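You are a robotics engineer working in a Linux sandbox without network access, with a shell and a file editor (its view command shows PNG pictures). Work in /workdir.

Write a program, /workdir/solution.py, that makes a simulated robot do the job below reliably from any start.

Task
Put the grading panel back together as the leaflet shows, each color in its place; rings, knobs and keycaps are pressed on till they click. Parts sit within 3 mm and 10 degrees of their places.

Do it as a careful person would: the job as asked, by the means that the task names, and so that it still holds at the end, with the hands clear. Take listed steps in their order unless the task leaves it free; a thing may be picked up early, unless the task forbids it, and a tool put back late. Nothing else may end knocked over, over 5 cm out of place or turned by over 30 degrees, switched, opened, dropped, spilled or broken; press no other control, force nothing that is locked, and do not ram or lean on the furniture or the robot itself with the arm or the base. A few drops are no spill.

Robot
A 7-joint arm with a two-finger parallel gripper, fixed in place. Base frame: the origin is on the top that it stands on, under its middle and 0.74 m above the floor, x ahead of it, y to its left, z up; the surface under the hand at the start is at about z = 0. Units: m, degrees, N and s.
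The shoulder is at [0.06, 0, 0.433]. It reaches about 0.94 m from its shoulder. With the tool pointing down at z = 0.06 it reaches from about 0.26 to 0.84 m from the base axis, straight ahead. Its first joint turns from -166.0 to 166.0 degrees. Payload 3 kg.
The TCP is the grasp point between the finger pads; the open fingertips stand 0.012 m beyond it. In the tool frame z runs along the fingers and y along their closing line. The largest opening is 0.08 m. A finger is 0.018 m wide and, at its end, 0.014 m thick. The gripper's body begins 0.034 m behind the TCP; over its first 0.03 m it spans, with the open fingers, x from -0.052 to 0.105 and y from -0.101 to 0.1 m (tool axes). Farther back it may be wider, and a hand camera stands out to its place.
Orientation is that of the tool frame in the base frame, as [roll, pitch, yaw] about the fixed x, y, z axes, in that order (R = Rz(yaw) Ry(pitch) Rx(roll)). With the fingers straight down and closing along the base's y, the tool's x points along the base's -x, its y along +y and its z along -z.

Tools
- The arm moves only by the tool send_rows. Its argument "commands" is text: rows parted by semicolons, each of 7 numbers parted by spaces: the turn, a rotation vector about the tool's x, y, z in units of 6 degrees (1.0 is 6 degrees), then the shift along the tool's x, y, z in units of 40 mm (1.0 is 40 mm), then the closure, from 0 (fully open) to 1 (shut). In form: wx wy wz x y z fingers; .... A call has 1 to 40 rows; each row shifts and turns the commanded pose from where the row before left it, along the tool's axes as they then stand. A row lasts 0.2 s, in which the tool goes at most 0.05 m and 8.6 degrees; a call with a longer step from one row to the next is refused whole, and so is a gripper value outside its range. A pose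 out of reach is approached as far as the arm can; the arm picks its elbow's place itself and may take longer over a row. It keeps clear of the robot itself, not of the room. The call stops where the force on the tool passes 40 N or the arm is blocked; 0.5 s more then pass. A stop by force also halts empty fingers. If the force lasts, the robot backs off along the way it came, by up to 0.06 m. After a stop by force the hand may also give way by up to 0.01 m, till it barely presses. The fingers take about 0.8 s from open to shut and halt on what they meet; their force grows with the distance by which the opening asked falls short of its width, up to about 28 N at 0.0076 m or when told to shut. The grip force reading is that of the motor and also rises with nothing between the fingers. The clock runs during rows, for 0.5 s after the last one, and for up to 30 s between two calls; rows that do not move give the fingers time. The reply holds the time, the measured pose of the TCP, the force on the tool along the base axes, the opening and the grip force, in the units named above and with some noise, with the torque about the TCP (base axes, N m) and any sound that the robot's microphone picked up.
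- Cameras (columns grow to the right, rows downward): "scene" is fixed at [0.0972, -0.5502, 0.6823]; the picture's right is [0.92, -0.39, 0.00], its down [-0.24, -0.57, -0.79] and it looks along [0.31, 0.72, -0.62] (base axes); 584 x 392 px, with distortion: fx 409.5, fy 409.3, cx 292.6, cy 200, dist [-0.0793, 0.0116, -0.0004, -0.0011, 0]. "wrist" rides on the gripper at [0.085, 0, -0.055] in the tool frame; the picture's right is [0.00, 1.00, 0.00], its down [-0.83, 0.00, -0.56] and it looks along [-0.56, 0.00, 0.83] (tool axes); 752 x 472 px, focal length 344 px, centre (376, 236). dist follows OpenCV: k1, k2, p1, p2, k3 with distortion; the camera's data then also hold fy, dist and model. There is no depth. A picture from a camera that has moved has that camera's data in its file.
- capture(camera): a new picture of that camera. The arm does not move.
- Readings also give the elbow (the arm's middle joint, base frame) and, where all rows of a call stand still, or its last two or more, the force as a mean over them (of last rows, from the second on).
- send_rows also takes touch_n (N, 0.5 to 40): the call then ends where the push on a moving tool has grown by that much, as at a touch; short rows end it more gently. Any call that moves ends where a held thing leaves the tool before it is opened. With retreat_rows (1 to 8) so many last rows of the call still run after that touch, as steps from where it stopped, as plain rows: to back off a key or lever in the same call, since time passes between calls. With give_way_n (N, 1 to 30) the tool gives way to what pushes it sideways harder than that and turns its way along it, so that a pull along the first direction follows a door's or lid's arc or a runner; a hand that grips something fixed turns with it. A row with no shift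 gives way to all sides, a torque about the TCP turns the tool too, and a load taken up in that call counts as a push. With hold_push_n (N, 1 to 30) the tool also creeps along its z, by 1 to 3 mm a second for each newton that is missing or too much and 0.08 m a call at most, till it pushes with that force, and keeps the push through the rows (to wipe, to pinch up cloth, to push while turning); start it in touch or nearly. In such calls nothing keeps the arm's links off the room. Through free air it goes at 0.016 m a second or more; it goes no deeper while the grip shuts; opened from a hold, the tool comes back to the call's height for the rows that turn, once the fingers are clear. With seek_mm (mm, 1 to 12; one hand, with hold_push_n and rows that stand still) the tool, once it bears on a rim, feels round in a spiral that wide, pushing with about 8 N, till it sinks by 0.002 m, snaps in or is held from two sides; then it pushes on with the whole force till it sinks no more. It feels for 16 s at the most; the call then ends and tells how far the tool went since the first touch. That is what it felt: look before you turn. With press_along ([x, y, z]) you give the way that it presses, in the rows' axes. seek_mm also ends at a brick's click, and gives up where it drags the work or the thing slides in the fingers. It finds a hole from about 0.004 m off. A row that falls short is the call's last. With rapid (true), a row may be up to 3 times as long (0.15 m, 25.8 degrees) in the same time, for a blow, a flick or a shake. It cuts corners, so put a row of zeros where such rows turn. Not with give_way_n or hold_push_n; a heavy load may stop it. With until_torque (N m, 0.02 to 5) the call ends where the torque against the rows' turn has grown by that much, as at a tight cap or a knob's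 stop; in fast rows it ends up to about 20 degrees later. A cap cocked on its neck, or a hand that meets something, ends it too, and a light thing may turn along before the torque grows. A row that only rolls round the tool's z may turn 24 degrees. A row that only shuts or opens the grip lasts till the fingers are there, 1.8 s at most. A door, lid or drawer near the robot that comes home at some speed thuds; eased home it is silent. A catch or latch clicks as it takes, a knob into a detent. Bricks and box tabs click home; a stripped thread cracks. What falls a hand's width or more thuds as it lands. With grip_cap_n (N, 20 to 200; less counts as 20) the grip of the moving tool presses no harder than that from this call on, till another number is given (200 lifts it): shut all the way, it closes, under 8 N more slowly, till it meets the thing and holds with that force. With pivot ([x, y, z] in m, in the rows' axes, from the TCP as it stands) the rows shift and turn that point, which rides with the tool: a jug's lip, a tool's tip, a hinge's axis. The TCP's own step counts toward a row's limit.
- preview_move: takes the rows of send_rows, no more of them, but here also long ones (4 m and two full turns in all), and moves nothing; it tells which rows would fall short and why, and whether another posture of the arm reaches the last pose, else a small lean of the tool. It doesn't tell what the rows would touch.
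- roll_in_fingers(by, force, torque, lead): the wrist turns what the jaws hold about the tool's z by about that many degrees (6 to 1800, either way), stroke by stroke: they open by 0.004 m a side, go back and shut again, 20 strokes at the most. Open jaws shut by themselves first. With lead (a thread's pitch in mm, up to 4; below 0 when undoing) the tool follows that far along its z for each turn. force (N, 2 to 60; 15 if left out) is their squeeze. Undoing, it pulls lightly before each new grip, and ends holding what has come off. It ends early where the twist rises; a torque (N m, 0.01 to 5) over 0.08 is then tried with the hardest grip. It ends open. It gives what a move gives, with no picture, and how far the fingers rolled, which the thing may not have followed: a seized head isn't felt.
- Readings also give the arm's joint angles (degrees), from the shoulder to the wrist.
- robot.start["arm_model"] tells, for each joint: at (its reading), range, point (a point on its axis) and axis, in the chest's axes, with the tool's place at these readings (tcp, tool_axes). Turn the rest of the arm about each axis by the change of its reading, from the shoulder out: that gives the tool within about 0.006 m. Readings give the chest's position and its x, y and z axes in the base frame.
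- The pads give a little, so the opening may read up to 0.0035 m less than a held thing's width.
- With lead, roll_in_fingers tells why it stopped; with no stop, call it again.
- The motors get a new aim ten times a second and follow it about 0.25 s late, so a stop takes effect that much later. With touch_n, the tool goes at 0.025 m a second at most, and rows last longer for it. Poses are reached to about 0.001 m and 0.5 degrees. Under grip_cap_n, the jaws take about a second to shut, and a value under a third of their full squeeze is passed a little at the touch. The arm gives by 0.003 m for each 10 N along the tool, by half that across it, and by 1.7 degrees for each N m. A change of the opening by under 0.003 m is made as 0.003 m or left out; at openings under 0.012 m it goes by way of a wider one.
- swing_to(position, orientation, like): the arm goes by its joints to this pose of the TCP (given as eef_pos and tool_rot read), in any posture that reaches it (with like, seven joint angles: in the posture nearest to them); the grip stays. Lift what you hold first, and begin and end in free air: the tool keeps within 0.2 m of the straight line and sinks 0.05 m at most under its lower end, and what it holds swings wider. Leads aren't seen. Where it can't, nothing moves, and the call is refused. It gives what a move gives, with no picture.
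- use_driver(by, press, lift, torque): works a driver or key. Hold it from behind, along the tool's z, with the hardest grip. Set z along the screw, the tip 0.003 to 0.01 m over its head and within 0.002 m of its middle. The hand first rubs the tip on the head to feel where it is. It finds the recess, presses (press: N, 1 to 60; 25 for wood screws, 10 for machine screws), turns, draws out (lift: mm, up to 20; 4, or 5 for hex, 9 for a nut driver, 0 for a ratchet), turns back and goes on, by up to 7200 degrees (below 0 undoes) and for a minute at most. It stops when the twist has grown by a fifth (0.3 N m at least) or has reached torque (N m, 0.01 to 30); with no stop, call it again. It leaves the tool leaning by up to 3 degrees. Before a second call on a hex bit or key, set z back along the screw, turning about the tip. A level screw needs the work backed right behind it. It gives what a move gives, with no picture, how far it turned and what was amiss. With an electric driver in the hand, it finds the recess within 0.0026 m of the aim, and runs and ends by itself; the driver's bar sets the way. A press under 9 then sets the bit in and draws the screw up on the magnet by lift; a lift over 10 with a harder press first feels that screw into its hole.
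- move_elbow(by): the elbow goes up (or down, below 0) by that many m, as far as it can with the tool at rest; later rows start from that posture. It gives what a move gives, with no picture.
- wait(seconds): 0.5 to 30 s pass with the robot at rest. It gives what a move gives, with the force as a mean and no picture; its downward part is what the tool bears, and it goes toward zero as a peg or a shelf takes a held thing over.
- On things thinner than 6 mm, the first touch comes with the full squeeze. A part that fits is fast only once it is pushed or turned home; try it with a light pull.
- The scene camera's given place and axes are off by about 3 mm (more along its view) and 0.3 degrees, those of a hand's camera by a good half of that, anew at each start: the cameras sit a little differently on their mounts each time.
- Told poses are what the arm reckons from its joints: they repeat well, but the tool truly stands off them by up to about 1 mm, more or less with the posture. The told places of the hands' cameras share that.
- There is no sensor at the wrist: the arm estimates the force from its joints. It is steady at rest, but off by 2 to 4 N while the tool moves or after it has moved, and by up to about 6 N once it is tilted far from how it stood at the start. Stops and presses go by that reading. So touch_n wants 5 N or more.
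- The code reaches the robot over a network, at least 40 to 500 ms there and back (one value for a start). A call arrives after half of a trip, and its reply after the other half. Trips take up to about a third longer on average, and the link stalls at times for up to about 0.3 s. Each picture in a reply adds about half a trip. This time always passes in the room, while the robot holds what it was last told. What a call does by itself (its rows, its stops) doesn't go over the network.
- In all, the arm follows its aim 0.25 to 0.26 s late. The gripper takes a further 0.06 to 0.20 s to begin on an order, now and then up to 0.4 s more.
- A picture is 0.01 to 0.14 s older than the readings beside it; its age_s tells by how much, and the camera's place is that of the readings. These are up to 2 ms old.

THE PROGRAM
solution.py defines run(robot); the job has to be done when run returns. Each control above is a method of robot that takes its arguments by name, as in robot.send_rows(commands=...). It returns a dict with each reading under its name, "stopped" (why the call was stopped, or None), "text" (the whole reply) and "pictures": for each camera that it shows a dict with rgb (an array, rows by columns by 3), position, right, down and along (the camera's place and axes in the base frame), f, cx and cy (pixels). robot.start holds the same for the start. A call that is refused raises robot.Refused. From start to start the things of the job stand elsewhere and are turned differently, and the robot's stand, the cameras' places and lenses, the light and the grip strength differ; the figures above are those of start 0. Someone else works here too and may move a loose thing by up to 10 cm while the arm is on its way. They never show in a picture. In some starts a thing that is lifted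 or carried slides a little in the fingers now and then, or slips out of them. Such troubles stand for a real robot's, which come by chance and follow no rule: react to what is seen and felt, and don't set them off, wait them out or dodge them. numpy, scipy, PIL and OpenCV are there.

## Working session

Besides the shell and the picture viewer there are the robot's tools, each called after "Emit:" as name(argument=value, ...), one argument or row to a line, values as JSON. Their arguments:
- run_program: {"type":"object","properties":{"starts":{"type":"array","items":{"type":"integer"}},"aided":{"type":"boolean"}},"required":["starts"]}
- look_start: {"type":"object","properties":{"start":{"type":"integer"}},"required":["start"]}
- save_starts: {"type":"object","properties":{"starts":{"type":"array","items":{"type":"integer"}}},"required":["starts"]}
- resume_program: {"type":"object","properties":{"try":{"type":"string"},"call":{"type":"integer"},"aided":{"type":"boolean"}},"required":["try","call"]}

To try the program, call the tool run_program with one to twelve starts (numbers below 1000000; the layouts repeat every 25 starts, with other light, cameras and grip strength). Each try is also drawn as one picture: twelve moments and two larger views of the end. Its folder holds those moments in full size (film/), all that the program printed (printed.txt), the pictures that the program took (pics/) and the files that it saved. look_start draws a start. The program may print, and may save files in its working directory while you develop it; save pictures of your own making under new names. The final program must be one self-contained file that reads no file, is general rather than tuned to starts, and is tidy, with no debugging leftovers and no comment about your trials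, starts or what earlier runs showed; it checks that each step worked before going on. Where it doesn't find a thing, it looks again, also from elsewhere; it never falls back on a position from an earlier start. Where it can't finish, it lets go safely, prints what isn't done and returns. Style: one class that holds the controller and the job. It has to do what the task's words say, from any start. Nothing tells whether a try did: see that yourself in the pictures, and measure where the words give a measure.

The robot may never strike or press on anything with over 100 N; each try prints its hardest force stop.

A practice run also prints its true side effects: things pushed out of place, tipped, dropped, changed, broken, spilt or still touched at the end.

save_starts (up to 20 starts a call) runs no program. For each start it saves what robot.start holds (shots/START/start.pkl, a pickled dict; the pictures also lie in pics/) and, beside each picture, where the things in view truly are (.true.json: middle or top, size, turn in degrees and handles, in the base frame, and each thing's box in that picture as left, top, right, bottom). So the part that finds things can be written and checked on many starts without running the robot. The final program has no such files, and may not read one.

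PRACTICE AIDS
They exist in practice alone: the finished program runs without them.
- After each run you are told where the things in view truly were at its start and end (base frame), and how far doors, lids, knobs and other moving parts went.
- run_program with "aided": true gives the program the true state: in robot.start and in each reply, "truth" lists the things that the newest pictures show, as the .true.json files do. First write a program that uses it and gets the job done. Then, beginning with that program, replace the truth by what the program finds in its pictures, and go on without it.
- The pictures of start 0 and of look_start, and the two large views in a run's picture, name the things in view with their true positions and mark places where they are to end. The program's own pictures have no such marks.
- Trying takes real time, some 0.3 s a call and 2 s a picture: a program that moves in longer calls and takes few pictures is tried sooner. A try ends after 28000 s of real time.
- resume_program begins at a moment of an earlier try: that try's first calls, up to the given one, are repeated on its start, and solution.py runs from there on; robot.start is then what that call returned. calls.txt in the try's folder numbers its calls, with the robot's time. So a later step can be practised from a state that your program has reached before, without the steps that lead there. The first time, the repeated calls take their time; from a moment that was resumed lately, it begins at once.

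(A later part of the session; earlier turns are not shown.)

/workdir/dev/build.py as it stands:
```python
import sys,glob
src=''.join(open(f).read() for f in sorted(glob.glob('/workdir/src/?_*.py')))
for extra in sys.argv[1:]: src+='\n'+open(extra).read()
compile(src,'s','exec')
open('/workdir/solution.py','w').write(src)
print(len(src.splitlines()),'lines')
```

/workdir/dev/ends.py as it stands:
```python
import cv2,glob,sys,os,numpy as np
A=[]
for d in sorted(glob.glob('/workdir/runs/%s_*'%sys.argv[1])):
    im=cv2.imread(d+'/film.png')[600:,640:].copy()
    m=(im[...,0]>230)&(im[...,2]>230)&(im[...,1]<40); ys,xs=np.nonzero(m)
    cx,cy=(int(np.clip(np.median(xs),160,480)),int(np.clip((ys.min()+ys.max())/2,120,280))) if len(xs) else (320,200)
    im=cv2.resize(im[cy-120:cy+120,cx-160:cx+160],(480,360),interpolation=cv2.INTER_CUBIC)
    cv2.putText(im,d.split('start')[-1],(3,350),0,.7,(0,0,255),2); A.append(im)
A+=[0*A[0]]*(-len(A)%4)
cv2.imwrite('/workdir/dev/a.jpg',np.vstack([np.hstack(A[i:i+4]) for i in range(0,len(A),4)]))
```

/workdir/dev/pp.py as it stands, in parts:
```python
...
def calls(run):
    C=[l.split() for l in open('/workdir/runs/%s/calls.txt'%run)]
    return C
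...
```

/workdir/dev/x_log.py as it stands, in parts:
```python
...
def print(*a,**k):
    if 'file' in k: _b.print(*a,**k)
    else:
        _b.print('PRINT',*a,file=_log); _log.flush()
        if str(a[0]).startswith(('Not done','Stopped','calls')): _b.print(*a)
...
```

```bash
cd /workdir && grep -n "truth\|[^_]open(" solution.py; python3 dev/ends.py 025; ls runs/025_start612 runs/025_start612/film; cat runs/025_start612/printed.txt; awk '{print $4}' runs/025_start612/calls.txt | sort | uniq -c; grep -v "send_rows$\|capture$\|preview_move$\|swing_to$" runs/025_start612/calls.txt | head
```

```text
runs/025_start612:
calls.txt
film
film.png
pics
printed.txt
solution.py

runs/025_start612/film:
00_0s.png
01_28s.png
02_62s.png
03_85s.png
04_125s.png
05_159s.png
06_222s.png
07_278s.png
08_383s.png
09_481s.png
10_629s.png
11_684s.png
     77 capture
     79 preview_move
    238 send_rows
     11 swing_to
```

View /workdir/dev/a.jpg

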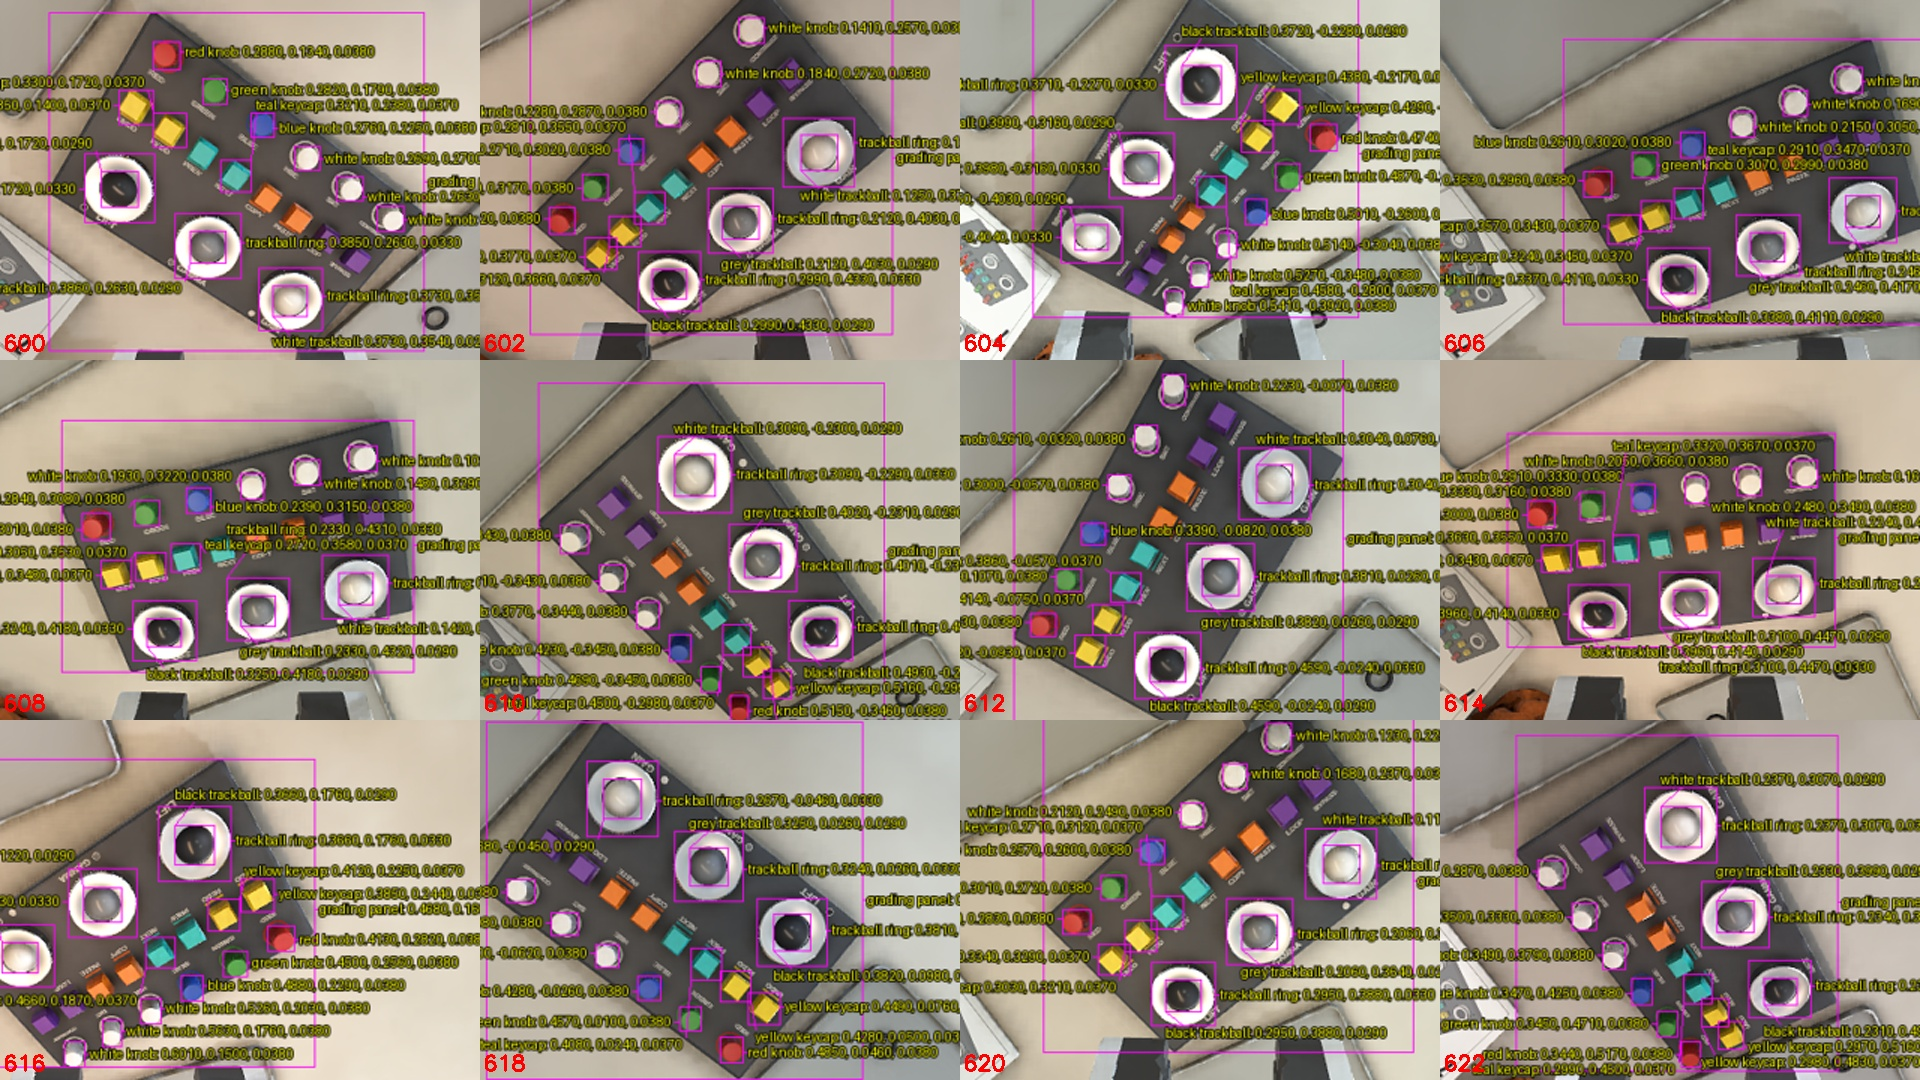

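```bash
cd /workdir && python3 - <<'E'
C=[l.split() for l in open('runs/025_start612/calls.txt')]
seq=[];t0=0;out=[]
for c in C:
    t=float(c[1])
    if c[3]=='send_rows': seq.append('%.1f'%(t-t0))
    else:
        if len(seq)>=6: out.append('%s:[%s]'%(c[0],' '.join(seq)))
        seq=[]
    t0=t
print('\n'.join(out))
E
python3 - <<'E'
import cv2,glob,numpy as np
A=[]
for s in (606,608):
    f=sorted(glob.glob('/workdir/runs/025_start%d/film/*.png'%s))[-1]; im=cv2.imread(f); A.append(im)
print(A[0].shape); cv2.imwrite('/workdir/dev/a.jpg',cv2.resize(np.vstack(A),None,fx=1,fy=1))
E
```

```text
102:[1.5 1.3 2.5 2.8 2.1 1.5]
120:[1.5 1.3 2.4 2.4 2.1 1.7 1.5]
137:[1.5 1.2 2.4 2.8 2.1 1.5]
155:[1.5 1.3 2.4 4.2 1.3 1.4]
208:[1.3 1.0 4.3 6.7 1.3 1.4]
226:[1.5 1.2 2.8 4.1 1.8 1.4]
261:[1.5 1.3 2.5 3.0 1.8 1.4]
298:[1.7 1.2 2.4 6.0 1.8 1.4]
318:[1.5 1.2 2.7 3.7 1.4 1.4]
336:[1.5 1.3 2.9 3.3 1.9 1.4]
371:[1.5 1.3 2.7 5.0 1.9 1.4]
388:[1.5 1.3 2.7 3.4 1.8 1.4]
405:[1.5 2.6 3.6 1.2 1.5 2.5]
(400, 640, 3)
```

View /workdir/dev/a.jpg

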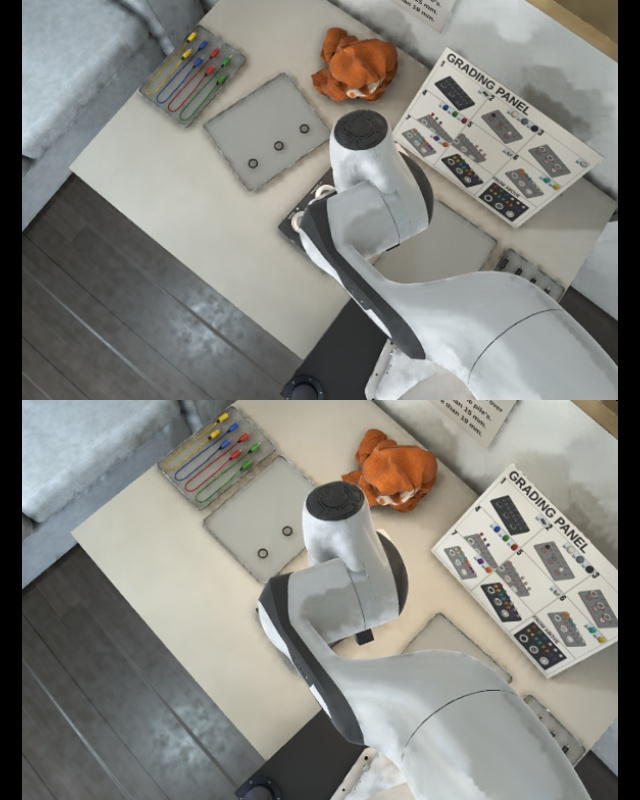

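```bash
cd /workdir && sed -n '108,120p' runs/025_start612/calls.txt | tr '\n' '|'; cat dev/ends.py | head -20; cat > solution.py <<'E'
def run(robot):
    print({k: v for k, v in robot.start.items() if k in ("t", "stopped", "stops so far", "heard", "eef_pos", "opening")})
E
```

```text
108 183.2 s send_rows|109 184.8 s send_rows|110 185.8 s preview_move|111 188.6 s send_rows|112 189.0 s capture|113 190.5 s send_rows|114 191.8 s send_rows|115 194.2 s send_rows|116 196.6 s send_rows|117 198.7 s send_rows|118 200.4 s send_rows|119 201.9 s send_rows|120 202.9 s preview_move|import cv2,glob,sys,os,numpy as np
A=[]
for d in sorted(glob.glob('/workdir/runs/%s_*'%sys.argv[1])):
    im=cv2.imread(d+'/film.png')[600:,640:].copy()
    m=(im[...,0]>230)&(im[...,2]>230)&(im[...,1]<40); ys,xs=np.nonzero(m)
    cx,cy=(int(np.clip(np.median(xs),160,480)),int(np.clip((ys.min()+ys.max())/2,120,280))) if len(xs) else (320,200)
    im=cv2.resize(im[cy-120:cy+120,cx-160:cx+160],(480,360),interpolation=cv2.INTER_CUBIC)
    cv2.putText(im,d.split('start')[-1],(3,350),0,.7,(0,0,255),2); A.append(im)
A+=[0*A[0]]*(-len(A)%4)
cv2.imwrite('/workdir/dev/a.jpg',np.vstack([np.hstack(A[i:i+4]) for i in range(0,len(A),4)]))
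```

Emit:
resume_program(
  try="025_start612",
  call=117,
)

```text
start 612: the program ran to its end; ended at 199 s after 0 calls; force stops 2, the hardest at 40 N; side effects: gp ring1 is still touched; picture: runs/026_start612/film.png
truly, at the start (base frame, m): grading panel middle [0.356, -0.011, 0.019], turned 149.0 degrees; black trackball middle [0.551, 0.121, 0.022], turned 45.0 degrees; grey trackball middle [0.611, 0.062, 0.022], turned 45.0 degrees; white trackball middle [0.49, 0.181, 0.022], turned 45.0 degrees; trackball ring middle [0.621, 0.193, 0.011], turned 45.0 degrees; trackball ring middle [0.682, 0.133, 0.011], turned 45.0 degrees; red knob middle [0.242, -0.183, 0.014], turned 41.0 degrees; green knob middle [0.137, -0.275, 0.014], turned 41.0 degrees; blue knob middle [0.222, -0.267, 0.014], turned 41.0 degrees; white knob middle [0.123, -0.154, 0.014], turned 41.0 degrees; white knob middle [0.156, -0.192, 0.014], turned 41.0 degrees; white knob middle [0.308, -0.258, 0.014], turned 41.0 degrees; yellow keycap middle [0.071, -0.2, 0.012], turned -148.0 degrees; yellow keycap middle [0.275, -0.221, 0.012], turned -139.0 degrees; teal keycap middle [0.209, -0.145, 0.012], turned -130.0 degrees; teal keycap middle [0.255, -0.305, 0.012], turned -148.0 degrees
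truly, at the end (base frame, m): grading panel middle [0.357, -0.012, 0.019], turned 147.0 degrees; black trackball middle [0.46, -0.023, 0.029], turned -18.0 degrees; grey trackball middle [0.382, 0.026, 0.029], turned 48.0 degrees; white trackball middle [0.304, 0.076, 0.029], turned 25.0 degrees; trackball ring middle [0.304, 0.076, 0.033], turned 17.0 degrees; trackball ring middle [0.382, 0.027, 0.033], turned 45.0 degrees; red knob middle [0.242, -0.183, 0.014], turned 41.0 degrees; green knob middle [0.137, -0.275, 0.014], turned 41.0 degrees; blue knob middle [0.222, -0.267, 0.014], turned 41.0 degrees; white knob middle [0.123, -0.154, 0.014], turned 41.0 degrees; white knob middle [0.156, -0.192, 0.014], turned 41.0 degrees; white knob middle [0.308, -0.258, 0.014], turned 41.0 degrees; yellow keycap middle [0.071, -0.2, 0.012], turned -148.0 degrees; yellow keycap middle [0.275, -0.221, 0.012], turned -139.0 degrees; teal keycap middle [0.209, -0.145, 0.012], turned -130.0 degrees; teal keycap middle [0.255, -0.305, 0.012], turned -148.0 degrees
{'stopped': 'stopped in row 5: the force on the tool passed its limit at 40 N (the readings are from after the stop); the commanded pose is now the measured one', 't': 198.7, 'eef_pos': [0.3812, 0.0261, 0.043], 'opening': 0.0557, 'heard': 'snap', 'stops so far': '2, the hardest at 40 N'}
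```

```bash
cd /workdir && python3 dev/build.py && cmp solution.py dev/solution_v6.py && cmp solution.py runs/025_start600/solution.py && echo restored && python3 - <<'E'
import cv2,numpy as np
A=[]
for s in (606,608):
    im=cv2.imread('/workdir/runs/025_start%d/film.png'%s)[600:,640:]
    m=(im[...,0]>230)&(im[...,2]>230)&(im[...,1]<40); ys,xs=np.nonzero(m)
    cx,cy=int(np.median(xs)),int((ys.min()+ys.max())/2)
    A.append(cv2.resize(im[cy-75:cy+25,cx-20:cx+120],None,fx=4,fy=4,interpolation=cv2.INTER_CUBIC))
cv2.imwrite('/workdir/dev/b.jpg',np.hstack(A))
E
```

```text
1379 lines
restored
```

View /workdir/dev/b.jpg

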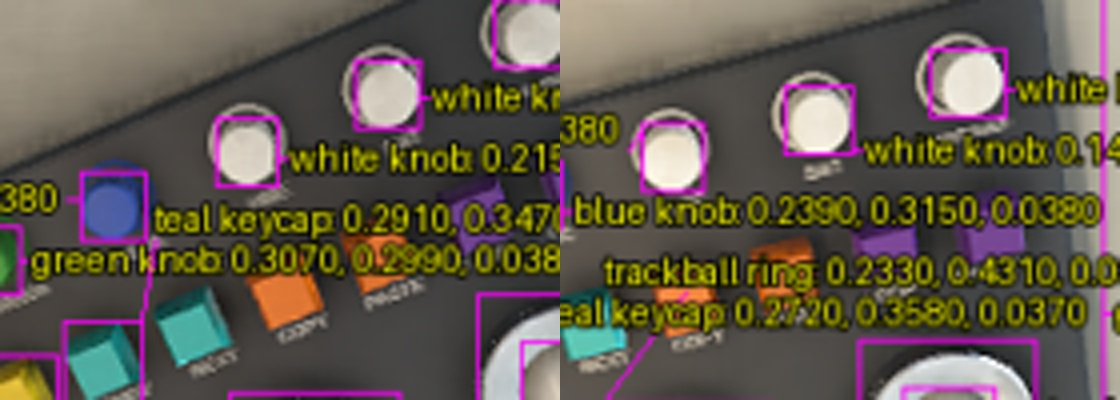

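Emit:
run_program(
  starts=[701,703,705,707,709,711,713,715,717,719,721,723],
)

```text
start 701: the program ran to its end; ended at 660 s after 425 calls; force stops 0; side effects: none; picture: runs/027_start701/film.png
truly, at the start (base frame, m): grading panel middle [0.284, 0.163, 0.019], turned -90.0 degrees; grey trackball middle [0.38, 0.39, 0.022], turned 90.0 degrees; trackball ring middle [0.002, 0.416, 0.007], turned -95.0 degrees; trackball ring middle [0.38, 0.49, 0.011], turned 90.0 degrees; red knob middle [0.285, -0.08, 0.014], turned 91.0 degrees; green knob middle [0.288, -0.22, 0.014], turned 91.0 degrees; blue knob middle [0.337, -0.149, 0.014], turned 91.0 degrees; white knob middle [0.187, -0.152, 0.014], turned 91.0 degrees; white knob middle [0.237, -0.151, 0.014], turned 91.0 degrees; white knob middle [0.385, -0.078, 0.014], turned 91.0 degrees; yellow keycap middle [0.188, -0.222, 0.012], turned -98.0 degrees; yellow keycap middle [0.335, -0.079, 0.012], turned -89.0 degrees; teal keycap middle [0.235, -0.081, 0.012], turned -80.0 degrees; teal keycap middle [0.387, -0.148, 0.012], turned -98.0 degrees; orange keycap middle [0.238, -0.221, 0.012], turned -89.0 degrees; orange keycap middle [0.338, -0.219, 0.012], turned -80.0 degrees
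truly, at the end (base frame, m): grading panel middle [0.283, 0.164, 0.019], turned -90.0 degrees; black trackball middle [0.237, 0.255, 0.029], turned 96.0 degrees; grey trackball middle [0.237, 0.163, 0.029], turned 87.0 degrees; white trackball middle [0.238, 0.071, 0.029], turned 35.0 degrees; trackball ring middle [0.237, 0.071, 0.033], turned 179.0 degrees; trackball ring middle [0.237, 0.163, 0.033], turned 90.0 degrees; trackball ring middle [0.236, 0.255, 0.033], turned 90.0 degrees; red knob middle [0.35, 0.279, 0.038], turned 152.0 degrees; green knob middle [0.351, 0.233, 0.038], turned 104.0 degrees; blue knob middle [0.351, 0.187, 0.038], turned 150.0 degrees; white knob middle [0.351, 0.141, 0.038], turned -133.0 degrees; white knob middle [0.351, 0.095, 0.038], turned -179.0 degrees; white knob middle [0.352, 0.049, 0.038], turned 122.0 degrees; yellow keycap middle [0.303, 0.279, 0.037], turned 0.0 degrees; yellow keycap middle [0.303, 0.246, 0.037], turned 0.0 degrees; teal keycap middle [0.304, 0.213, 0.037], turned 0.0 degrees
green knob: the part is no longer where it was seen

start 703: the program ran to its end; ended at 579 s after 396 calls; force stops 0; side effects: none; picture: runs/027_start703/film.png
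truly, at the start (base frame, m): grading panel middle [0.42, -0.052, 0.019], turned 47.0 degrees; black trackball middle [0.555, 0.138, 0.022], turned 45.0 degrees; grey trackball middle [0.615, 0.078, 0.022], turned 45.0 degrees; white trackball middle [0.495, 0.198, 0.022], turned 45.0 degrees; trackball ring middle [0.602, 0.293, 0.011], turned -124.0 degrees; trackball ring middle [0.626, 0.208, 0.011], turned 45.0 degrees; trackball ring middle [0.686, 0.148, 0.011], turned 45.0 degrees; red knob middle [0.24, -0.182, 0.014], turned 47.0 degrees; green knob middle [0.145, -0.285, 0.014], turned 47.0 degrees; blue knob middle [0.229, -0.267, 0.014], turned 47.0 degrees; white knob middle [0.119, -0.166, 0.014], turned 47.0 degrees; white knob middle [0.155, -0.2, 0.014], turned 47.0 degrees; white knob middle [0.313, -0.25, 0.014], turned 47.0 degrees; yellow keycap middle [0.071, -0.217, 0.012], turned -142.0 degrees; yellow keycap middle [0.276, -0.216, 0.012], turned -133.0 degrees; teal keycap middle [0.203, -0.148, 0.012], turned -124.0 degrees
truly, at the end (base frame, m): grading panel middle [0.418, -0.052, 0.019], turned 47.0 degrees; black trackball middle [0.389, -0.15, 0.029], turned 3.0 degrees; grey trackball middle [0.452, -0.083, 0.029], turned 15.0 degrees; white trackball middle [0.514, -0.016, 0.029], turned 22.0 degrees; trackball ring middle [0.452, -0.083, 0.033], turned -172.0 degrees; trackball ring middle [0.389, -0.151, 0.033], turned 30.0 degrees; trackball ring middle [0.515, -0.016, 0.033], turned 31.0 degrees; red knob middle [0.29, -0.089, 0.038], turned 78.0 degrees; green knob middle [0.321, -0.056, 0.038], turned 122.0 degrees; blue knob middle [0.353, -0.022, 0.038], turned 113.0 degrees; white knob middle [0.447, 0.078, 0.038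], turned 137.0 degrees; white knob middle [0.416, 0.045, 0.038], turned 78.0 degrees; white knob middle [0.384, 0.011, 0.038], turned 93.0 degrees; yellow keycap middle [0.346, -0.098, 0.037], turned -43.0 degrees; yellow keycap middle [0.324, -0.122, 0.037], turned -44.0 degrees; teal keycap middle [0.391, -0.05, 0.037], turned 136.0 degrees

start 705: the program ran to its end; ended at 822 s after 582 calls; force stops 1, the hardest at 40 N; side effects: none; picture: runs/027_start705/film.png
truly, at the start (base frame, m): grading panel middle [0.242, 0.397, 0.019], turned -92.0 degrees; black trackball middle [0.285, 0.638, 0.022], turned 89.0 degrees; grey trackball middle [0.37, 0.637, 0.022], turned 89.0 degrees; white trackball middle [0.2, 0.64, 0.022], turned 89.0 degrees; trackball ring middle [0.2, 0.763, 0.011], turned 74.0 degrees; trackball ring middle [0.287, 0.738, 0.011], turned 89.0 degrees; trackball ring middle [0.372, 0.737, 0.011], turned 89.0 degrees; red knob middle [0.295, 0.175, 0.014], turned 90.0 degrees; green knob middle [0.295, 0.035, 0.014], turned 90.0 degrees; blue knob middle [0.345, 0.105, 0.014], turned 90.0 degrees; white knob middle [0.195, 0.105, 0.014], turned 90.0 degrees; white knob middle [0.245, 0.105, 0.014], turned 90.0 degrees; white knob middle [0.395, 0.175, 0.014], turned 90.0 degrees; yellow keycap middle [0.195, 0.035, 0.012], turned -99.0 degrees; yellow keycap middle [0.345, 0.175, 0.012], turned -90.0 degrees; teal keycap middle [0.245, 0.175, 0.012], turned -81.0 degrees
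truly, at the end (base frame, m): grading panel middle [0.243, 0.396, 0.019], turned -92.0 degrees; black trackball middle [0.199, 0.49, 0.029], turned 91.0 degrees; grey trackball middle [0.197, 0.397, 0.029], turned 104.0 degrees; white trackball middle [0.194, 0.305, 0.029], turned 103.0 degrees; trackball ring middle [0.197, 0.397, 0.033], turned -77.0 degrees; trackball ring middle [0.194, 0.305, 0.033], turned 179.0 degrees; trackball ring middle [0.2, 0.489, 0.033], turned -76.0 degrees; red knob middle [0.314, 0.509, 0.038], turned 122.0 degrees; green knob middle [0.313, 0.463, 0.038], turned 135.0 degrees; blue knob middle [0.311, 0.417, 0.038], turned 134.0 degrees; white knob middle [0.31, 0.371, 0.038], turned 135.0 degrees; white knob middle [0.309, 0.325, 0.038], turned 105.0 degrees; white knob middle [0.307, 0.279, 0.038], turned 106.0 degrees; yellow keycap middle [0.267, 0.511, 0.037], turned -92.0 degrees; yellow keycap middle [0.266, 0.478, 0.037], turned -2.0 degrees; teal keycap middle [0.265, 0.445, 0.037], turned -2.0 degrees
orange keycap: the hand met something on its way to the part
orange keycap: the hand met something on its way to the part
orange keycap: the hand met something on its way to the part
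orange keycap: the hand met something on its way to the part
orange keycap: the hand met something on its way to the part
orange keycap: the hand met something on its way to the part
orange keycap: the hand met something on its way to the part
orange keycap: the hand met something on its way to the part
orange keycap: the hand met something on its way to the part
orange keycap: the hand met something on its way to the part
orange keycap: the hand met something on its way to the part
orange keycap: the hand met something on its way to the part
orange keycap: the hand met something on its way to the part
orange keycap: the hand met something on its way to the part
orange keycap: the hand met something on its way to the part
orange keycap: the hand met something on its way to the part
orange keycap: the hand met something on its way to the part
orange keycap: the hand met something on its way to the part
orange keycap: the hand met something on its way to the part
orange keycap: the hand met something on its way to the part
Not done: one orange keycap is not on its seat.

start 707: the program ran to its end; ended at 624 s after 404 calls; force stops 0; side effects: none; picture: runs/027_start707/film.png
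truly, at the start (base frame, m): grading panel middle [0.509, 0.072, 0.019], turned -42.0 degrees; black trackball middle [0.688, 0.277, 0.022], turned 50.0 degrees; grey trackball middle [0.753, 0.222, 0.022], turned 50.0 degrees; white trackball middle [0.624, 0.332, 0.022], turned 50.0 degrees; trackball ring middle [0.654, 0.5, 0.007], turned 101.0 degrees; trackball ring middle [0.753, 0.353, 0.011], turned 50.0 degrees; trackball ring middle [0.818, 0.298, 0.011], turned 50.0 degrees; red knob middle [0.373, -0.045, 0.014], turned 48.0 degrees; green knob middle [0.28, -0.149, 0.014], turned 48.0 degrees; blue knob middle [0.364, -0.13, 0.014], turned 48.0 degrees; white knob middle [0.252, -0.031, 0.014], turned 48.0 degrees; white knob middle [0.29, -0.064, 0.014], turned 48.0 degrees; white knob middle [0.448, -0.112, 0.014], turned 48.0 degrees; yellow keycap middle [0.206, -0.083, 0.012], turned -141.0 degrees; yellow keycap middle [0.411, -0.078, 0.012], turned -132.0 degrees; teal keycap middle [0.336, -0.012, 0.012], turned -123.0 degrees
truly, at the end (base frame, m): grading panel middle [0.508, 0.072, 0.019], turned -42.0 degrees; black trackball middle [0.409, 0.099, 0.029], turned 34.0 degrees; grey trackball middle [0.477, 0.038, 0.029], turned 35.0 degrees; white trackball middle [0.546, -0.024, 0.029], turned 22.0 degrees; trackball ring middle [0.409, 0.099, 0.033], turned 179.0 degrees; trackball ring middle [0.477, 0.037, 0.033], turned -104.0 degrees; trackball ring middle [0.546, -0.024, 0.033], turned -134.0 degrees; red knob middle [0.467, 0.199, 0.038], turned 94.0 degrees; green knob middle [0.502, 0.168, 0.038], turned 78.0 degrees; blue knob middle [0.536, 0.138, 0.038], turned 78.0 degrees; white knob middle [0.639, 0.046, 0.038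], turned 63.0 degrees; white knob middle [0.605, 0.077, 0.038], turned 63.0 degrees; white knob middle [0.57, 0.107, 0.038], turned 63.0 degrees; yellow keycap middle [0.46, 0.142, 0.037], turned 48.0 degrees; yellow keycap middle [0.436, 0.164, 0.037], turned -132.0 degrees; teal keycap middle [0.51, 0.098, 0.037], turned -131.0 degrees

start 709: the program ran to its end; ended at 734 s after 426 calls; force stops 0; side effects: none; picture: runs/027_start709/film.png
truly, at the start (base frame, m): grading panel middle [0.22, 0.344, 0.019], turned 153.0 degrees; black trackball middle [0.295, 0.59, 0.022], turned 90.0 degrees; grey trackball middle [0.38, 0.59, 0.022], turned 90.0 degrees; white trackball middle [0.21, 0.59, 0.022], turned 90.0 degrees; trackball ring middle [0.06, 0.632, 0.007], turned 162.0 degrees; trackball ring middle [0.295, 0.69, 0.011], turned 90.0 degrees; trackball ring middle [0.38, 0.69, 0.011], turned 90.0 degrees; red knob middle [0.287, 0.116, 0.014], turned 89.0 degrees; green knob middle [0.284, -0.024, 0.014], turned 89.0 degrees; blue knob middle [0.336, 0.045, 0.014], turned 89.0 degrees; white knob middle [0.186, 0.048, 0.014], turned 89.0 degrees; white knob middle [0.236, 0.047, 0.014], turned 89.0 degrees; white knob middle [0.387, 0.114, 0.014], turned 89.0 degrees; yellow keycap middle [0.184, -0.022, 0.012], turned -100.0 degrees; yellow keycap middle [0.337, 0.115, 0.012], turned -91.0 degrees; teal keycap middle [0.237, 0.117, 0.012], turned -82.0 degrees
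truly, at the end (base frame, m): grading panel middle [0.218, 0.344, 0.019], turned 153.0 degrees; black trackball middle [0.322, 0.344, 0.029], turned 73.0 degrees; grey trackball middle [0.239, 0.385, 0.029], turned 89.0 degrees; white trackball middle [0.157, 0.426, 0.029], turned 90.0 degrees; trackball ring middle [0.239, 0.385, 0.033], turned 135.0 degrees; trackball ring middle [0.321, 0.343, 0.033], turned 90.0 degrees; trackball ring middle [0.157, 0.426, 0.033], turned 121.0 degrees; red knob middle [0.29, 0.231, 0.038], turned 75.0 degrees; green knob middle [0.249, 0.252, 0.038], turned 104.0 degrees; blue knob middle [0.208, 0.273, 0.038], turned 147.0 degrees; white knob middle [0.085, 0.335, 0.038], turned 120.0 degrees; white knob middle [0.126, 0.314, 0.038], turned 179.0 degrees; white knob middle [0.167, 0.293, 0.038], turned 178.0 degrees; yellow keycap middle [0.312, 0.273, 0.037], turned 153.0 degrees; yellow keycap middle [0.283, 0.288, 0.037], turned -117.0 degrees; teal keycap middle [0.253, 0.303, 0.037], turned 63.0 degrees

start 711: the program ran to its end; ended at 711 s after 571 calls; force stops 0; side effects: none; picture: runs/027_start711/film.png
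truly, at the start (base frame, m): grading panel middle [0.265, 0.353, 0.019], turned 178.0 degrees; black trackball middle [0.26, 0.579, 0.022], turned 84.0 degrees; grey trackball middle [0.345, 0.57, 0.022], turned 84.0 degrees; white trackball middle [0.176, 0.587, 0.022], turned 84.0 degrees; trackball ring middle [0.101, 0.716, 0.007], turned -129.0 degrees; trackball ring middle [0.27, 0.678, 0.011], turned 84.0 degrees; trackball ring middle [0.355, 0.67, 0.011], turned 84.0 degrees; red knob middle [0.287, 0.115, 0.014], turned 90.0 degrees; green knob middle [0.288, -0.025, 0.014], turned 90.0 degrees; blue knob middle [0.337, 0.046, 0.014], turned 90.0 degrees; white knob middle [0.187, 0.045, 0.014], turned 90.0 degrees; white knob middle [0.237, 0.045, 0.014], turned 90.0 degrees; white knob middle [0.387, 0.116, 0.014], turned 90.0 degrees; yellow keycap middle [0.188, -0.025, 0.012], turned -99.0 degrees; yellow keycap middle [0.337, 0.116, 0.012], turned -90.0 degrees; teal keycap middle [0.237, 0.115, 0.012], turned -81.0 degrees
truly, at the end (base frame, m): grading panel middle [0.265, 0.353, 0.019], turned 178.0 degrees; black trackball middle [0.358, 0.395, 0.029], turned 72.0 degrees; grey trackball middle [0.267, 0.399, 0.029], turned 83.0 degrees; white trackball middle [0.175, 0.403, 0.029], turned 85.0 degrees; trackball ring middle [0.267, 0.399, 0.033], turned -83.0 degrees; trackball ring middle [0.175, 0.403, 0.033], turned 121.0 degrees; trackball ring middle [0.359, 0.395, 0.033], turned 83.0 degrees; red knob middle [0.377, 0.28, 0.038], turned 106.0 degrees; green knob middle [0.331, 0.282, 0.038], turned 135.0 degrees; blue knob middle [0.285, 0.284, 0.038], turned 121.0 degrees; white knob middle [0.239, 0.286, 0.038], turned 45.0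 degrees; white knob middle [0.193, 0.288, 0.038], turned 121.0 degrees; white knob middle [0.147, 0.29, 0.038], turned -75.0 degrees; yellow keycap middle [0.379, 0.327, 0.037], turned -2.0 degrees; yellow keycap middle [0.346, 0.328, 0.037], turned -92.0 degrees; teal keycap middle [0.313, 0.33, 0.037], turned 87.0 degrees
silver ring: the part is no longer where it was seen

start 713: the program ran to its end; ended at 607 s after 387 calls; force stops 0; side effects: none; picture: runs/027_start713/film.png
truly, at the start (base frame, m): grading panel middle [0.378, -0.321, 0.019], turned 76.0 degrees; black trackball middle [0.593, -0.298, 0.022], turned -3.0 degrees; grey trackball middle [0.589, -0.383, 0.022], turned -3.0 degrees; white trackball middle [0.597, -0.213, 0.022], turned -3.0 degrees; trackball ring middle [0.719, -0.015, 0.007], turned 75.0 degrees; trackball ring middle [0.693, -0.303, 0.011], turned -3.0 degrees; trackball ring middle [0.689, -0.388, 0.011], turned -3.0 degrees; red knob middle [0.175, -0.295, 0.014], turned 0.0 degrees; green knob middle [0.035, -0.295, 0.014], turned 0.0 degrees; white knob middle [0.105, -0.195, 0.014], turned 0.0 degrees; white knob middle [0.105, -0.245, 0.014], turned 0.0 degrees; yellow keycap middle [0.035, -0.195, 0.012], turned 171.0 degrees; yellow keycap middle [0.175, -0.345, 0.012], turned 180.0 degrees; teal keycap middle [0.175, -0.245, 0.012], turned -171.0 degrees; orange keycap middle [0.035, -0.245, 0.012], turned 180.0 degrees; purple keycap middle [0.175, -0.195, 0.012], turned 171.0 degrees
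truly, at the end (base frame, m): grading panel middle [0.379, -0.321, 0.019], turned 76.0 degrees; black trackball middle [0.402, -0.421, 0.029], turned -16.0 degrees; grey trackball middle [0.423, -0.332, 0.029], turned -18.0 degrees; white trackball middle [0.446, -0.242, 0.029], turned -18.0 degrees; trackball ring middle [0.445, -0.242, 0.033], turned 45.0 degrees; trackball ring middle [0.423, -0.332, 0.033], turned 0.0 degrees; trackball ring middle [0.402, -0.421, 0.033], turned -1.0 degrees; red knob middle [0.285, -0.416, 0.038], turned 14.0 degrees; green knob middle [0.296, -0.371, 0.038], turned 30.0 degrees; blue knob middle [0.307, -0.327, 0.038], turned 15.0 degrees; white knob middle [0.318, -0.282, 0.038], turned -14.0 degrees; white knob middle [0.329, -0.237, 0.038], turned 15.0 degrees; white knob middle [0.34, -0.193, 0.038], turned 44.0 degrees; yellow keycap middle [0.331, -0.428, 0.037], turned 167.0 degrees; yellow keycap middle [0.339, -0.396, 0.037], turned 166.0 degrees; teal keycap middle [0.347, -0.364, 0.037], turned 166.0 degrees

start 715: the program ran to its end; ended at 662 s after 436 calls; force stops 0; side effects: none; picture: runs/027_start715/film.png
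truly, at the start (base frame, m): grading panel middle [0.262, 0.348, 0.019], turned 160.0 degrees; black trackball middle [0.263, 0.563, 0.022], turned 90.0 degrees; grey trackball middle [0.348, 0.563, 0.022], turned 90.0 degrees; white trackball middle [0.178, 0.562, 0.022], turned 90.0 degrees; trackball ring middle [0.177, 0.662, 0.011], turned 90.0 degrees; trackball ring middle [0.262, 0.663, 0.011], turned 90.0 degrees; trackball ring middle [0.347, 0.663, 0.011], turned 90.0 degrees; red knob middle [0.295, 0.125, 0.014], turned 90.0 degrees; green knob middle [0.295, -0.015, 0.014], turned 90.0 degrees; blue knob middle [0.345, 0.055, 0.014], turned 90.0 degrees; white knob middle [0.195, 0.055, 0.014], turned 90.0 degrees; white knob middle [0.245, 0.055, 0.014], turned 90.0 degrees; white knob middle [0.395, 0.125, 0.014], turned 90.0 degrees; yellow keycap middle [0.195, -0.015, 0.012], turned -99.0 degrees; yellow keycap middle [0.345, 0.125, 0.012], turned -90.0 degrees; teal keycap middle [0.245, 0.125, 0.012], turned -81.0 degrees
truly, at the end (base frame, m): grading panel middle [0.26, 0.347, 0.019], turned 160.0 degrees; black trackball middle [0.362, 0.359, 0.029], turned 67.0 degrees; grey trackball middle [0.276, 0.39, 0.029], turned 90.0 degrees; white trackball middle [0.189, 0.421, 0.029], turned 88.0 degrees; trackball ring middle [0.189, 0.421, 0.033], turned 120.0 degrees; trackball ring middle [0.276, 0.39, 0.033], turned 90.0 degrees; trackball ring middle [0.362, 0.359, 0.033], turned 75.0 degrees; red knob middle [0.345, 0.244, 0.038], turned 91.0 degrees; green knob middle [0.302, 0.259, 0.038], turned 120.0 degrees; blue knob middle [0.258, 0.275, 0.038], turned 134.0 degrees; white knob middle [0.215, 0.291, 0.038], turned 43.0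 degrees; white knob middle [0.129, 0.322, 0.038], turned 180.0 degrees; white knob middle [0.172, 0.306, 0.038], turned 178.0 degrees; yellow keycap middle [0.361, 0.288, 0.037], turned 160.0 degrees; yellow keycap middle [0.33, 0.299, 0.037], turned -110.0 degrees; teal keycap middle [0.299, 0.31, 0.037], turned 70.0 degrees
silver ring: the part slipped out of the fingers

start 717: the program ran to its end; ended at 622 s after 407 calls; force stops 0; side effects: none; picture: runs/027_start717/film.png
truly, at the start (base frame, m): grading panel middle [0.254, 0.41, 0.019], turned 24.0 degrees; black trackball middle [0.302, 0.636, 0.022], turned 88.0 degrees; grey trackball middle [0.387, 0.633, 0.022], turned 88.0 degrees; white trackball middle [0.217, 0.639, 0.022], turned 88.0 degrees; trackball ring middle [0.081, 0.693, 0.007], turned 0.0 degrees; trackball ring middle [0.306, 0.736, 0.011], turned 88.0 degrees; trackball ring middle [0.391, 0.733, 0.011], turned 88.0 degrees; red knob middle [0.278, 0.186, 0.014], turned 91.0 degrees; green knob middle [0.28, 0.046, 0.014], turned 91.0 degrees; blue knob middle [0.329, 0.117, 0.014], turned 91.0 degrees; white knob middle [0.179, 0.115, 0.014], turned 91.0 degrees; white knob middle [0.229, 0.116, 0.014], turned 91.0 degrees; white knob middle [0.378, 0.188, 0.014], turned 91.0 degrees; yellow keycap middle [0.18, 0.045, 0.012], turned -98.0 degrees; yellow keycap middle [0.328, 0.187, 0.012], turned -89.0 degrees; teal keycap middle [0.228, 0.186, 0.012], turned -80.0 degrees
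truly, at the end (base frame, m): grading panel middle [0.254, 0.41, 0.019], turned 24.0 degrees; black trackball middle [0.188, 0.331, 0.029], turned 88.0 degrees; grey trackball middle [0.273, 0.368, 0.029], turned 88.0 degrees; white trackball middle [0.357, 0.406, 0.029], turned 73.0 degrees; trackball ring middle [0.188, 0.331, 0.033], turned -15.0 degrees; trackball ring middle [0.272, 0.368, 0.033], turned -45.0 degrees; trackball ring middle [0.356, 0.405, 0.033], turned -68.0 degrees; red knob middle [0.121, 0.425, 0.038], turned 122.0 degrees; green knob middle [0.163, 0.444, 0.038], turned 151.0 degrees; blue knob middle [0.205, 0.463, 0.038], turned 137.0 degrees; white knob middle [0.331, 0.519, 0.038], turned 176.0 degrees; white knob middle [0.289, 0.5, 0.038], turned 121.0 degrees; white knob middle [0.247, 0.481, 0.038], turned 137.0 degrees; yellow keycap middle [0.17, 0.396, 0.037], turned -156.0 degrees; yellow keycap middle [0.14, 0.382, 0.037], turned -66.0 degrees; teal keycap middle [0.23, 0.422, 0.037], turned 115.0 degrees

start 719: the program ran to its end; ended at 736 s after 426 calls; force stops 0; side effects: none; picture: runs/027_start719/film.png
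truly, at the start (base frame, m): grading panel middle [0.24, 0.315, 0.019], turned 7.0 degrees; black trackball middle [0.292, 0.558, 0.022], turned 78.0 degrees; grey trackball middle [0.376, 0.54, 0.022], turned 78.0 degrees; white trackball middle [0.209, 0.575, 0.022], turned 78.0 degrees; trackball ring middle [0.216, 0.711, 0.011], turned 122.0 degrees; trackball ring middle [0.313, 0.655, 0.011], turned 78.0 degrees; trackball ring middle [0.396, 0.638, 0.011], turned 78.0 degrees; red knob middle [0.293, 0.122, 0.014], turned 87.0 degrees; green knob middle [0.287, -0.018, 0.014], turned 87.0 degrees; blue knob middle [0.34, 0.05, 0.014], turned 87.0 degrees; white knob middle [0.19, 0.057, 0.014], turned 87.0 degrees; white knob middle [0.24, 0.055, 0.014], turned 87.0 degrees; white knob middle [0.393, 0.118, 0.014], turned 87.0 degrees; yellow keycap middle [0.187, -0.013, 0.012], turned -102.0 degrees; yellow keycap middle [0.343, 0.12, 0.012], turned -93.0 degrees; teal keycap middle [0.244, 0.125, 0.012], turned -84.0 degrees
truly, at the end (base frame, m): grading panel middle [0.239, 0.312, 0.019], turned 7.0 degrees; black trackball middle [0.154, 0.255, 0.029], turned 124.0 degrees; grey trackball middle [0.245, 0.267, 0.029], turned 77.0 degrees; white trackball middle [0.336, 0.279, 0.029], turned 43.0 degrees; trackball ring middle [0.336, 0.279, 0.033], turned 106.0 degrees; trackball ring middle [0.154, 0.255, 0.033], turned 109.0 degrees; trackball ring middle [0.245, 0.267, 0.033], turned 105.0 degrees; red knob middle [0.116, 0.365, 0.038], turned 133.0 degrees; green knob middle [0.162, 0.371, 0.038], turned 147.0 degrees; blue knob middle [0.207, 0.377, 0.038], turned 117.0 degrees; white knob middle [0.298, 0.389, 0.038], turned 58.0 degrees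; white knob middle [0.344, 0.395, 0.038], turned 92.0 degrees; white knob middle [0.253, 0.383, 0.038], turned 118.0 degrees; yellow keycap middle [0.154, 0.323, 0.037], turned 8.0 degrees; yellow keycap middle [0.122, 0.318, 0.037], turned 8.0 degrees; teal keycap middle [0.22, 0.331, 0.037], turned -83.0 degrees
white knob: the part is not between the fingers

start 721: the program ran to its end; ended at 630 s after 376 calls; force stops 0; side effects: none; picture: runs/027_start721/film.png
truly, at the start (base frame, m): grading panel middle [0.311, 0.406, 0.019], turned -10.0 degrees; black trackball middle [0.286, 0.648, 0.022], turned 78.0 degrees; grey trackball middle [0.369, 0.63, 0.022], turned 78.0 degrees; white trackball middle [0.203, 0.666, 0.022], turned 78.0 degrees; trackball ring middle [0.224, 0.764, 0.011], turned 78.0 degrees; trackball ring middle [0.307, 0.746, 0.011], turned 78.0 degrees; trackball ring middle [0.39, 0.727, 0.011], turned 78.0 degrees; red knob middle [0.295, 0.225, 0.014], turned 90.0 degrees; green knob middle [0.295, 0.085, 0.014], turned 90.0 degrees; blue knob middle [0.345, 0.155, 0.014], turned 90.0 degrees; white knob middle [0.195, 0.155, 0.014], turned 90.0 degrees; white knob middle [0.245, 0.155, 0.014], turned 90.0 degrees; white knob middle [0.395, 0.225, 0.014], turned 90.0 degrees; yellow keycap middle [0.195, 0.085, 0.012], turned -99.0 degrees; yellow keycap middle [0.345, 0.225, 0.012], turned -90.0 degrees; teal keycap middle [0.245, 0.225, 0.012], turned -81.0 degrees
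truly, at the end (base frame, m): grading panel middle [0.31, 0.406, 0.019], turned -10.0 degrees; black trackball middle [0.212, 0.378, 0.029], turned 72.0 degrees; grey trackball middle [0.303, 0.361, 0.029], turned 77.0 degrees; white trackball middle [0.393, 0.345, 0.029], turned 45.0 degrees; trackball ring middle [0.211, 0.377, 0.033], turned -59.0 degrees; trackball ring middle [0.302, 0.361, 0.033], turned -74.0 degrees; trackball ring middle [0.393, 0.345, 0.033], turned -102.0 degrees; red knob middle [0.209, 0.494, 0.038], turned 120.0 degrees; green knob middle [0.254, 0.485, 0.038], turned 120.0 degrees; blue knob middle [0.3, 0.477, 0.038], turned 91.0 degrees; white knob middle [0.436, 0.453, 0.038], turned -60.0 degrees; white knob middle [0.39, 0.461, 0.038], turned 90.0 degrees; white knob middle [0.345, 0.469, 0.038], turned 91.0 degrees; yellow keycap middle [0.233, 0.442, 0.037], turned 80.0 degrees; yellow keycap middle [0.2, 0.448, 0.037], turned 170.0 degrees; teal keycap middle [0.298, 0.43, 0.037], turned 79.0 degrees

start 723: the program ran to its end; ended at 691 s after 414 calls; force stops 0; side effects: none; picture: runs/027_start723/film.png
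truly, at the start (base frame, m): grading panel middle [0.227, 0.349, 0.019], turned 154.0 degrees; black trackball middle [0.27, 0.586, 0.022], turned 88.0 degrees; grey trackball middle [0.355, 0.583, 0.022], turned 88.0 degrees; white trackball middle [0.185, 0.589, 0.022], turned 88.0 degrees; trackball ring middle [0.189, 0.689, 0.011], turned 88.0 degrees; trackball ring middle [0.274, 0.686, 0.011], turned 88.0 degrees; trackball ring middle [0.359, 0.683, 0.011], turned 88.0 degrees; red knob middle [0.295, 0.125, 0.014], turned 90.0 degrees; green knob middle [0.295, -0.015, 0.014], turned 90.0 degrees; blue knob middle [0.345, 0.055, 0.014], turned 90.0 degrees; white knob middle [0.195, 0.055, 0.014], turned 90.0 degrees; white knob middle [0.245, 0.055, 0.014], turned 90.0 degrees; white knob middle [0.395, 0.125, 0.014], turned 90.0 degrees; yellow keycap middle [0.195, -0.015, 0.012], turned -99.0 degrees; yellow keycap middle [0.345, 0.125, 0.012], turned -90.0 degrees; teal keycap middle [0.245, 0.125, 0.012], turned -81.0 degrees
truly, at the end (base frame, m): grading panel middle [0.227, 0.349, 0.019], turned 154.0 degrees; black trackball middle [0.33, 0.351, 0.029], turned 64.0 degrees; grey trackball middle [0.247, 0.391, 0.029], turned 88.0 degrees; white trackball middle [0.164, 0.43, 0.029], turned 90.0 degrees; trackball ring middle [0.247, 0.391, 0.033], turned 103.0 degrees; trackball ring middle [0.329, 0.351, 0.033], turned 89.0 degrees; trackball ring middle [0.164, 0.43, 0.033], turned 134.0 degrees; red knob middle [0.301, 0.238, 0.038], turned 90.0 degrees; green knob middle [0.259, 0.258, 0.038], turned 106.0 degrees; blue knob middle [0.218, 0.278, 0.038], turned 150.0 degrees; white knob middle [0.094, 0.338, 0.038], turned 134.0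 degrees; white knob middle [0.135, 0.318, 0.038], turned -180.0 degrees; white knob middle [0.176, 0.298, 0.038], turned 180.0 degrees; yellow keycap middle [0.322, 0.28, 0.037], turned -25.0 degrees; yellow keycap middle [0.292, 0.294, 0.037], turned -115.0 degrees; teal keycap middle [0.262, 0.309, 0.037], turned 64.0 degrees
```

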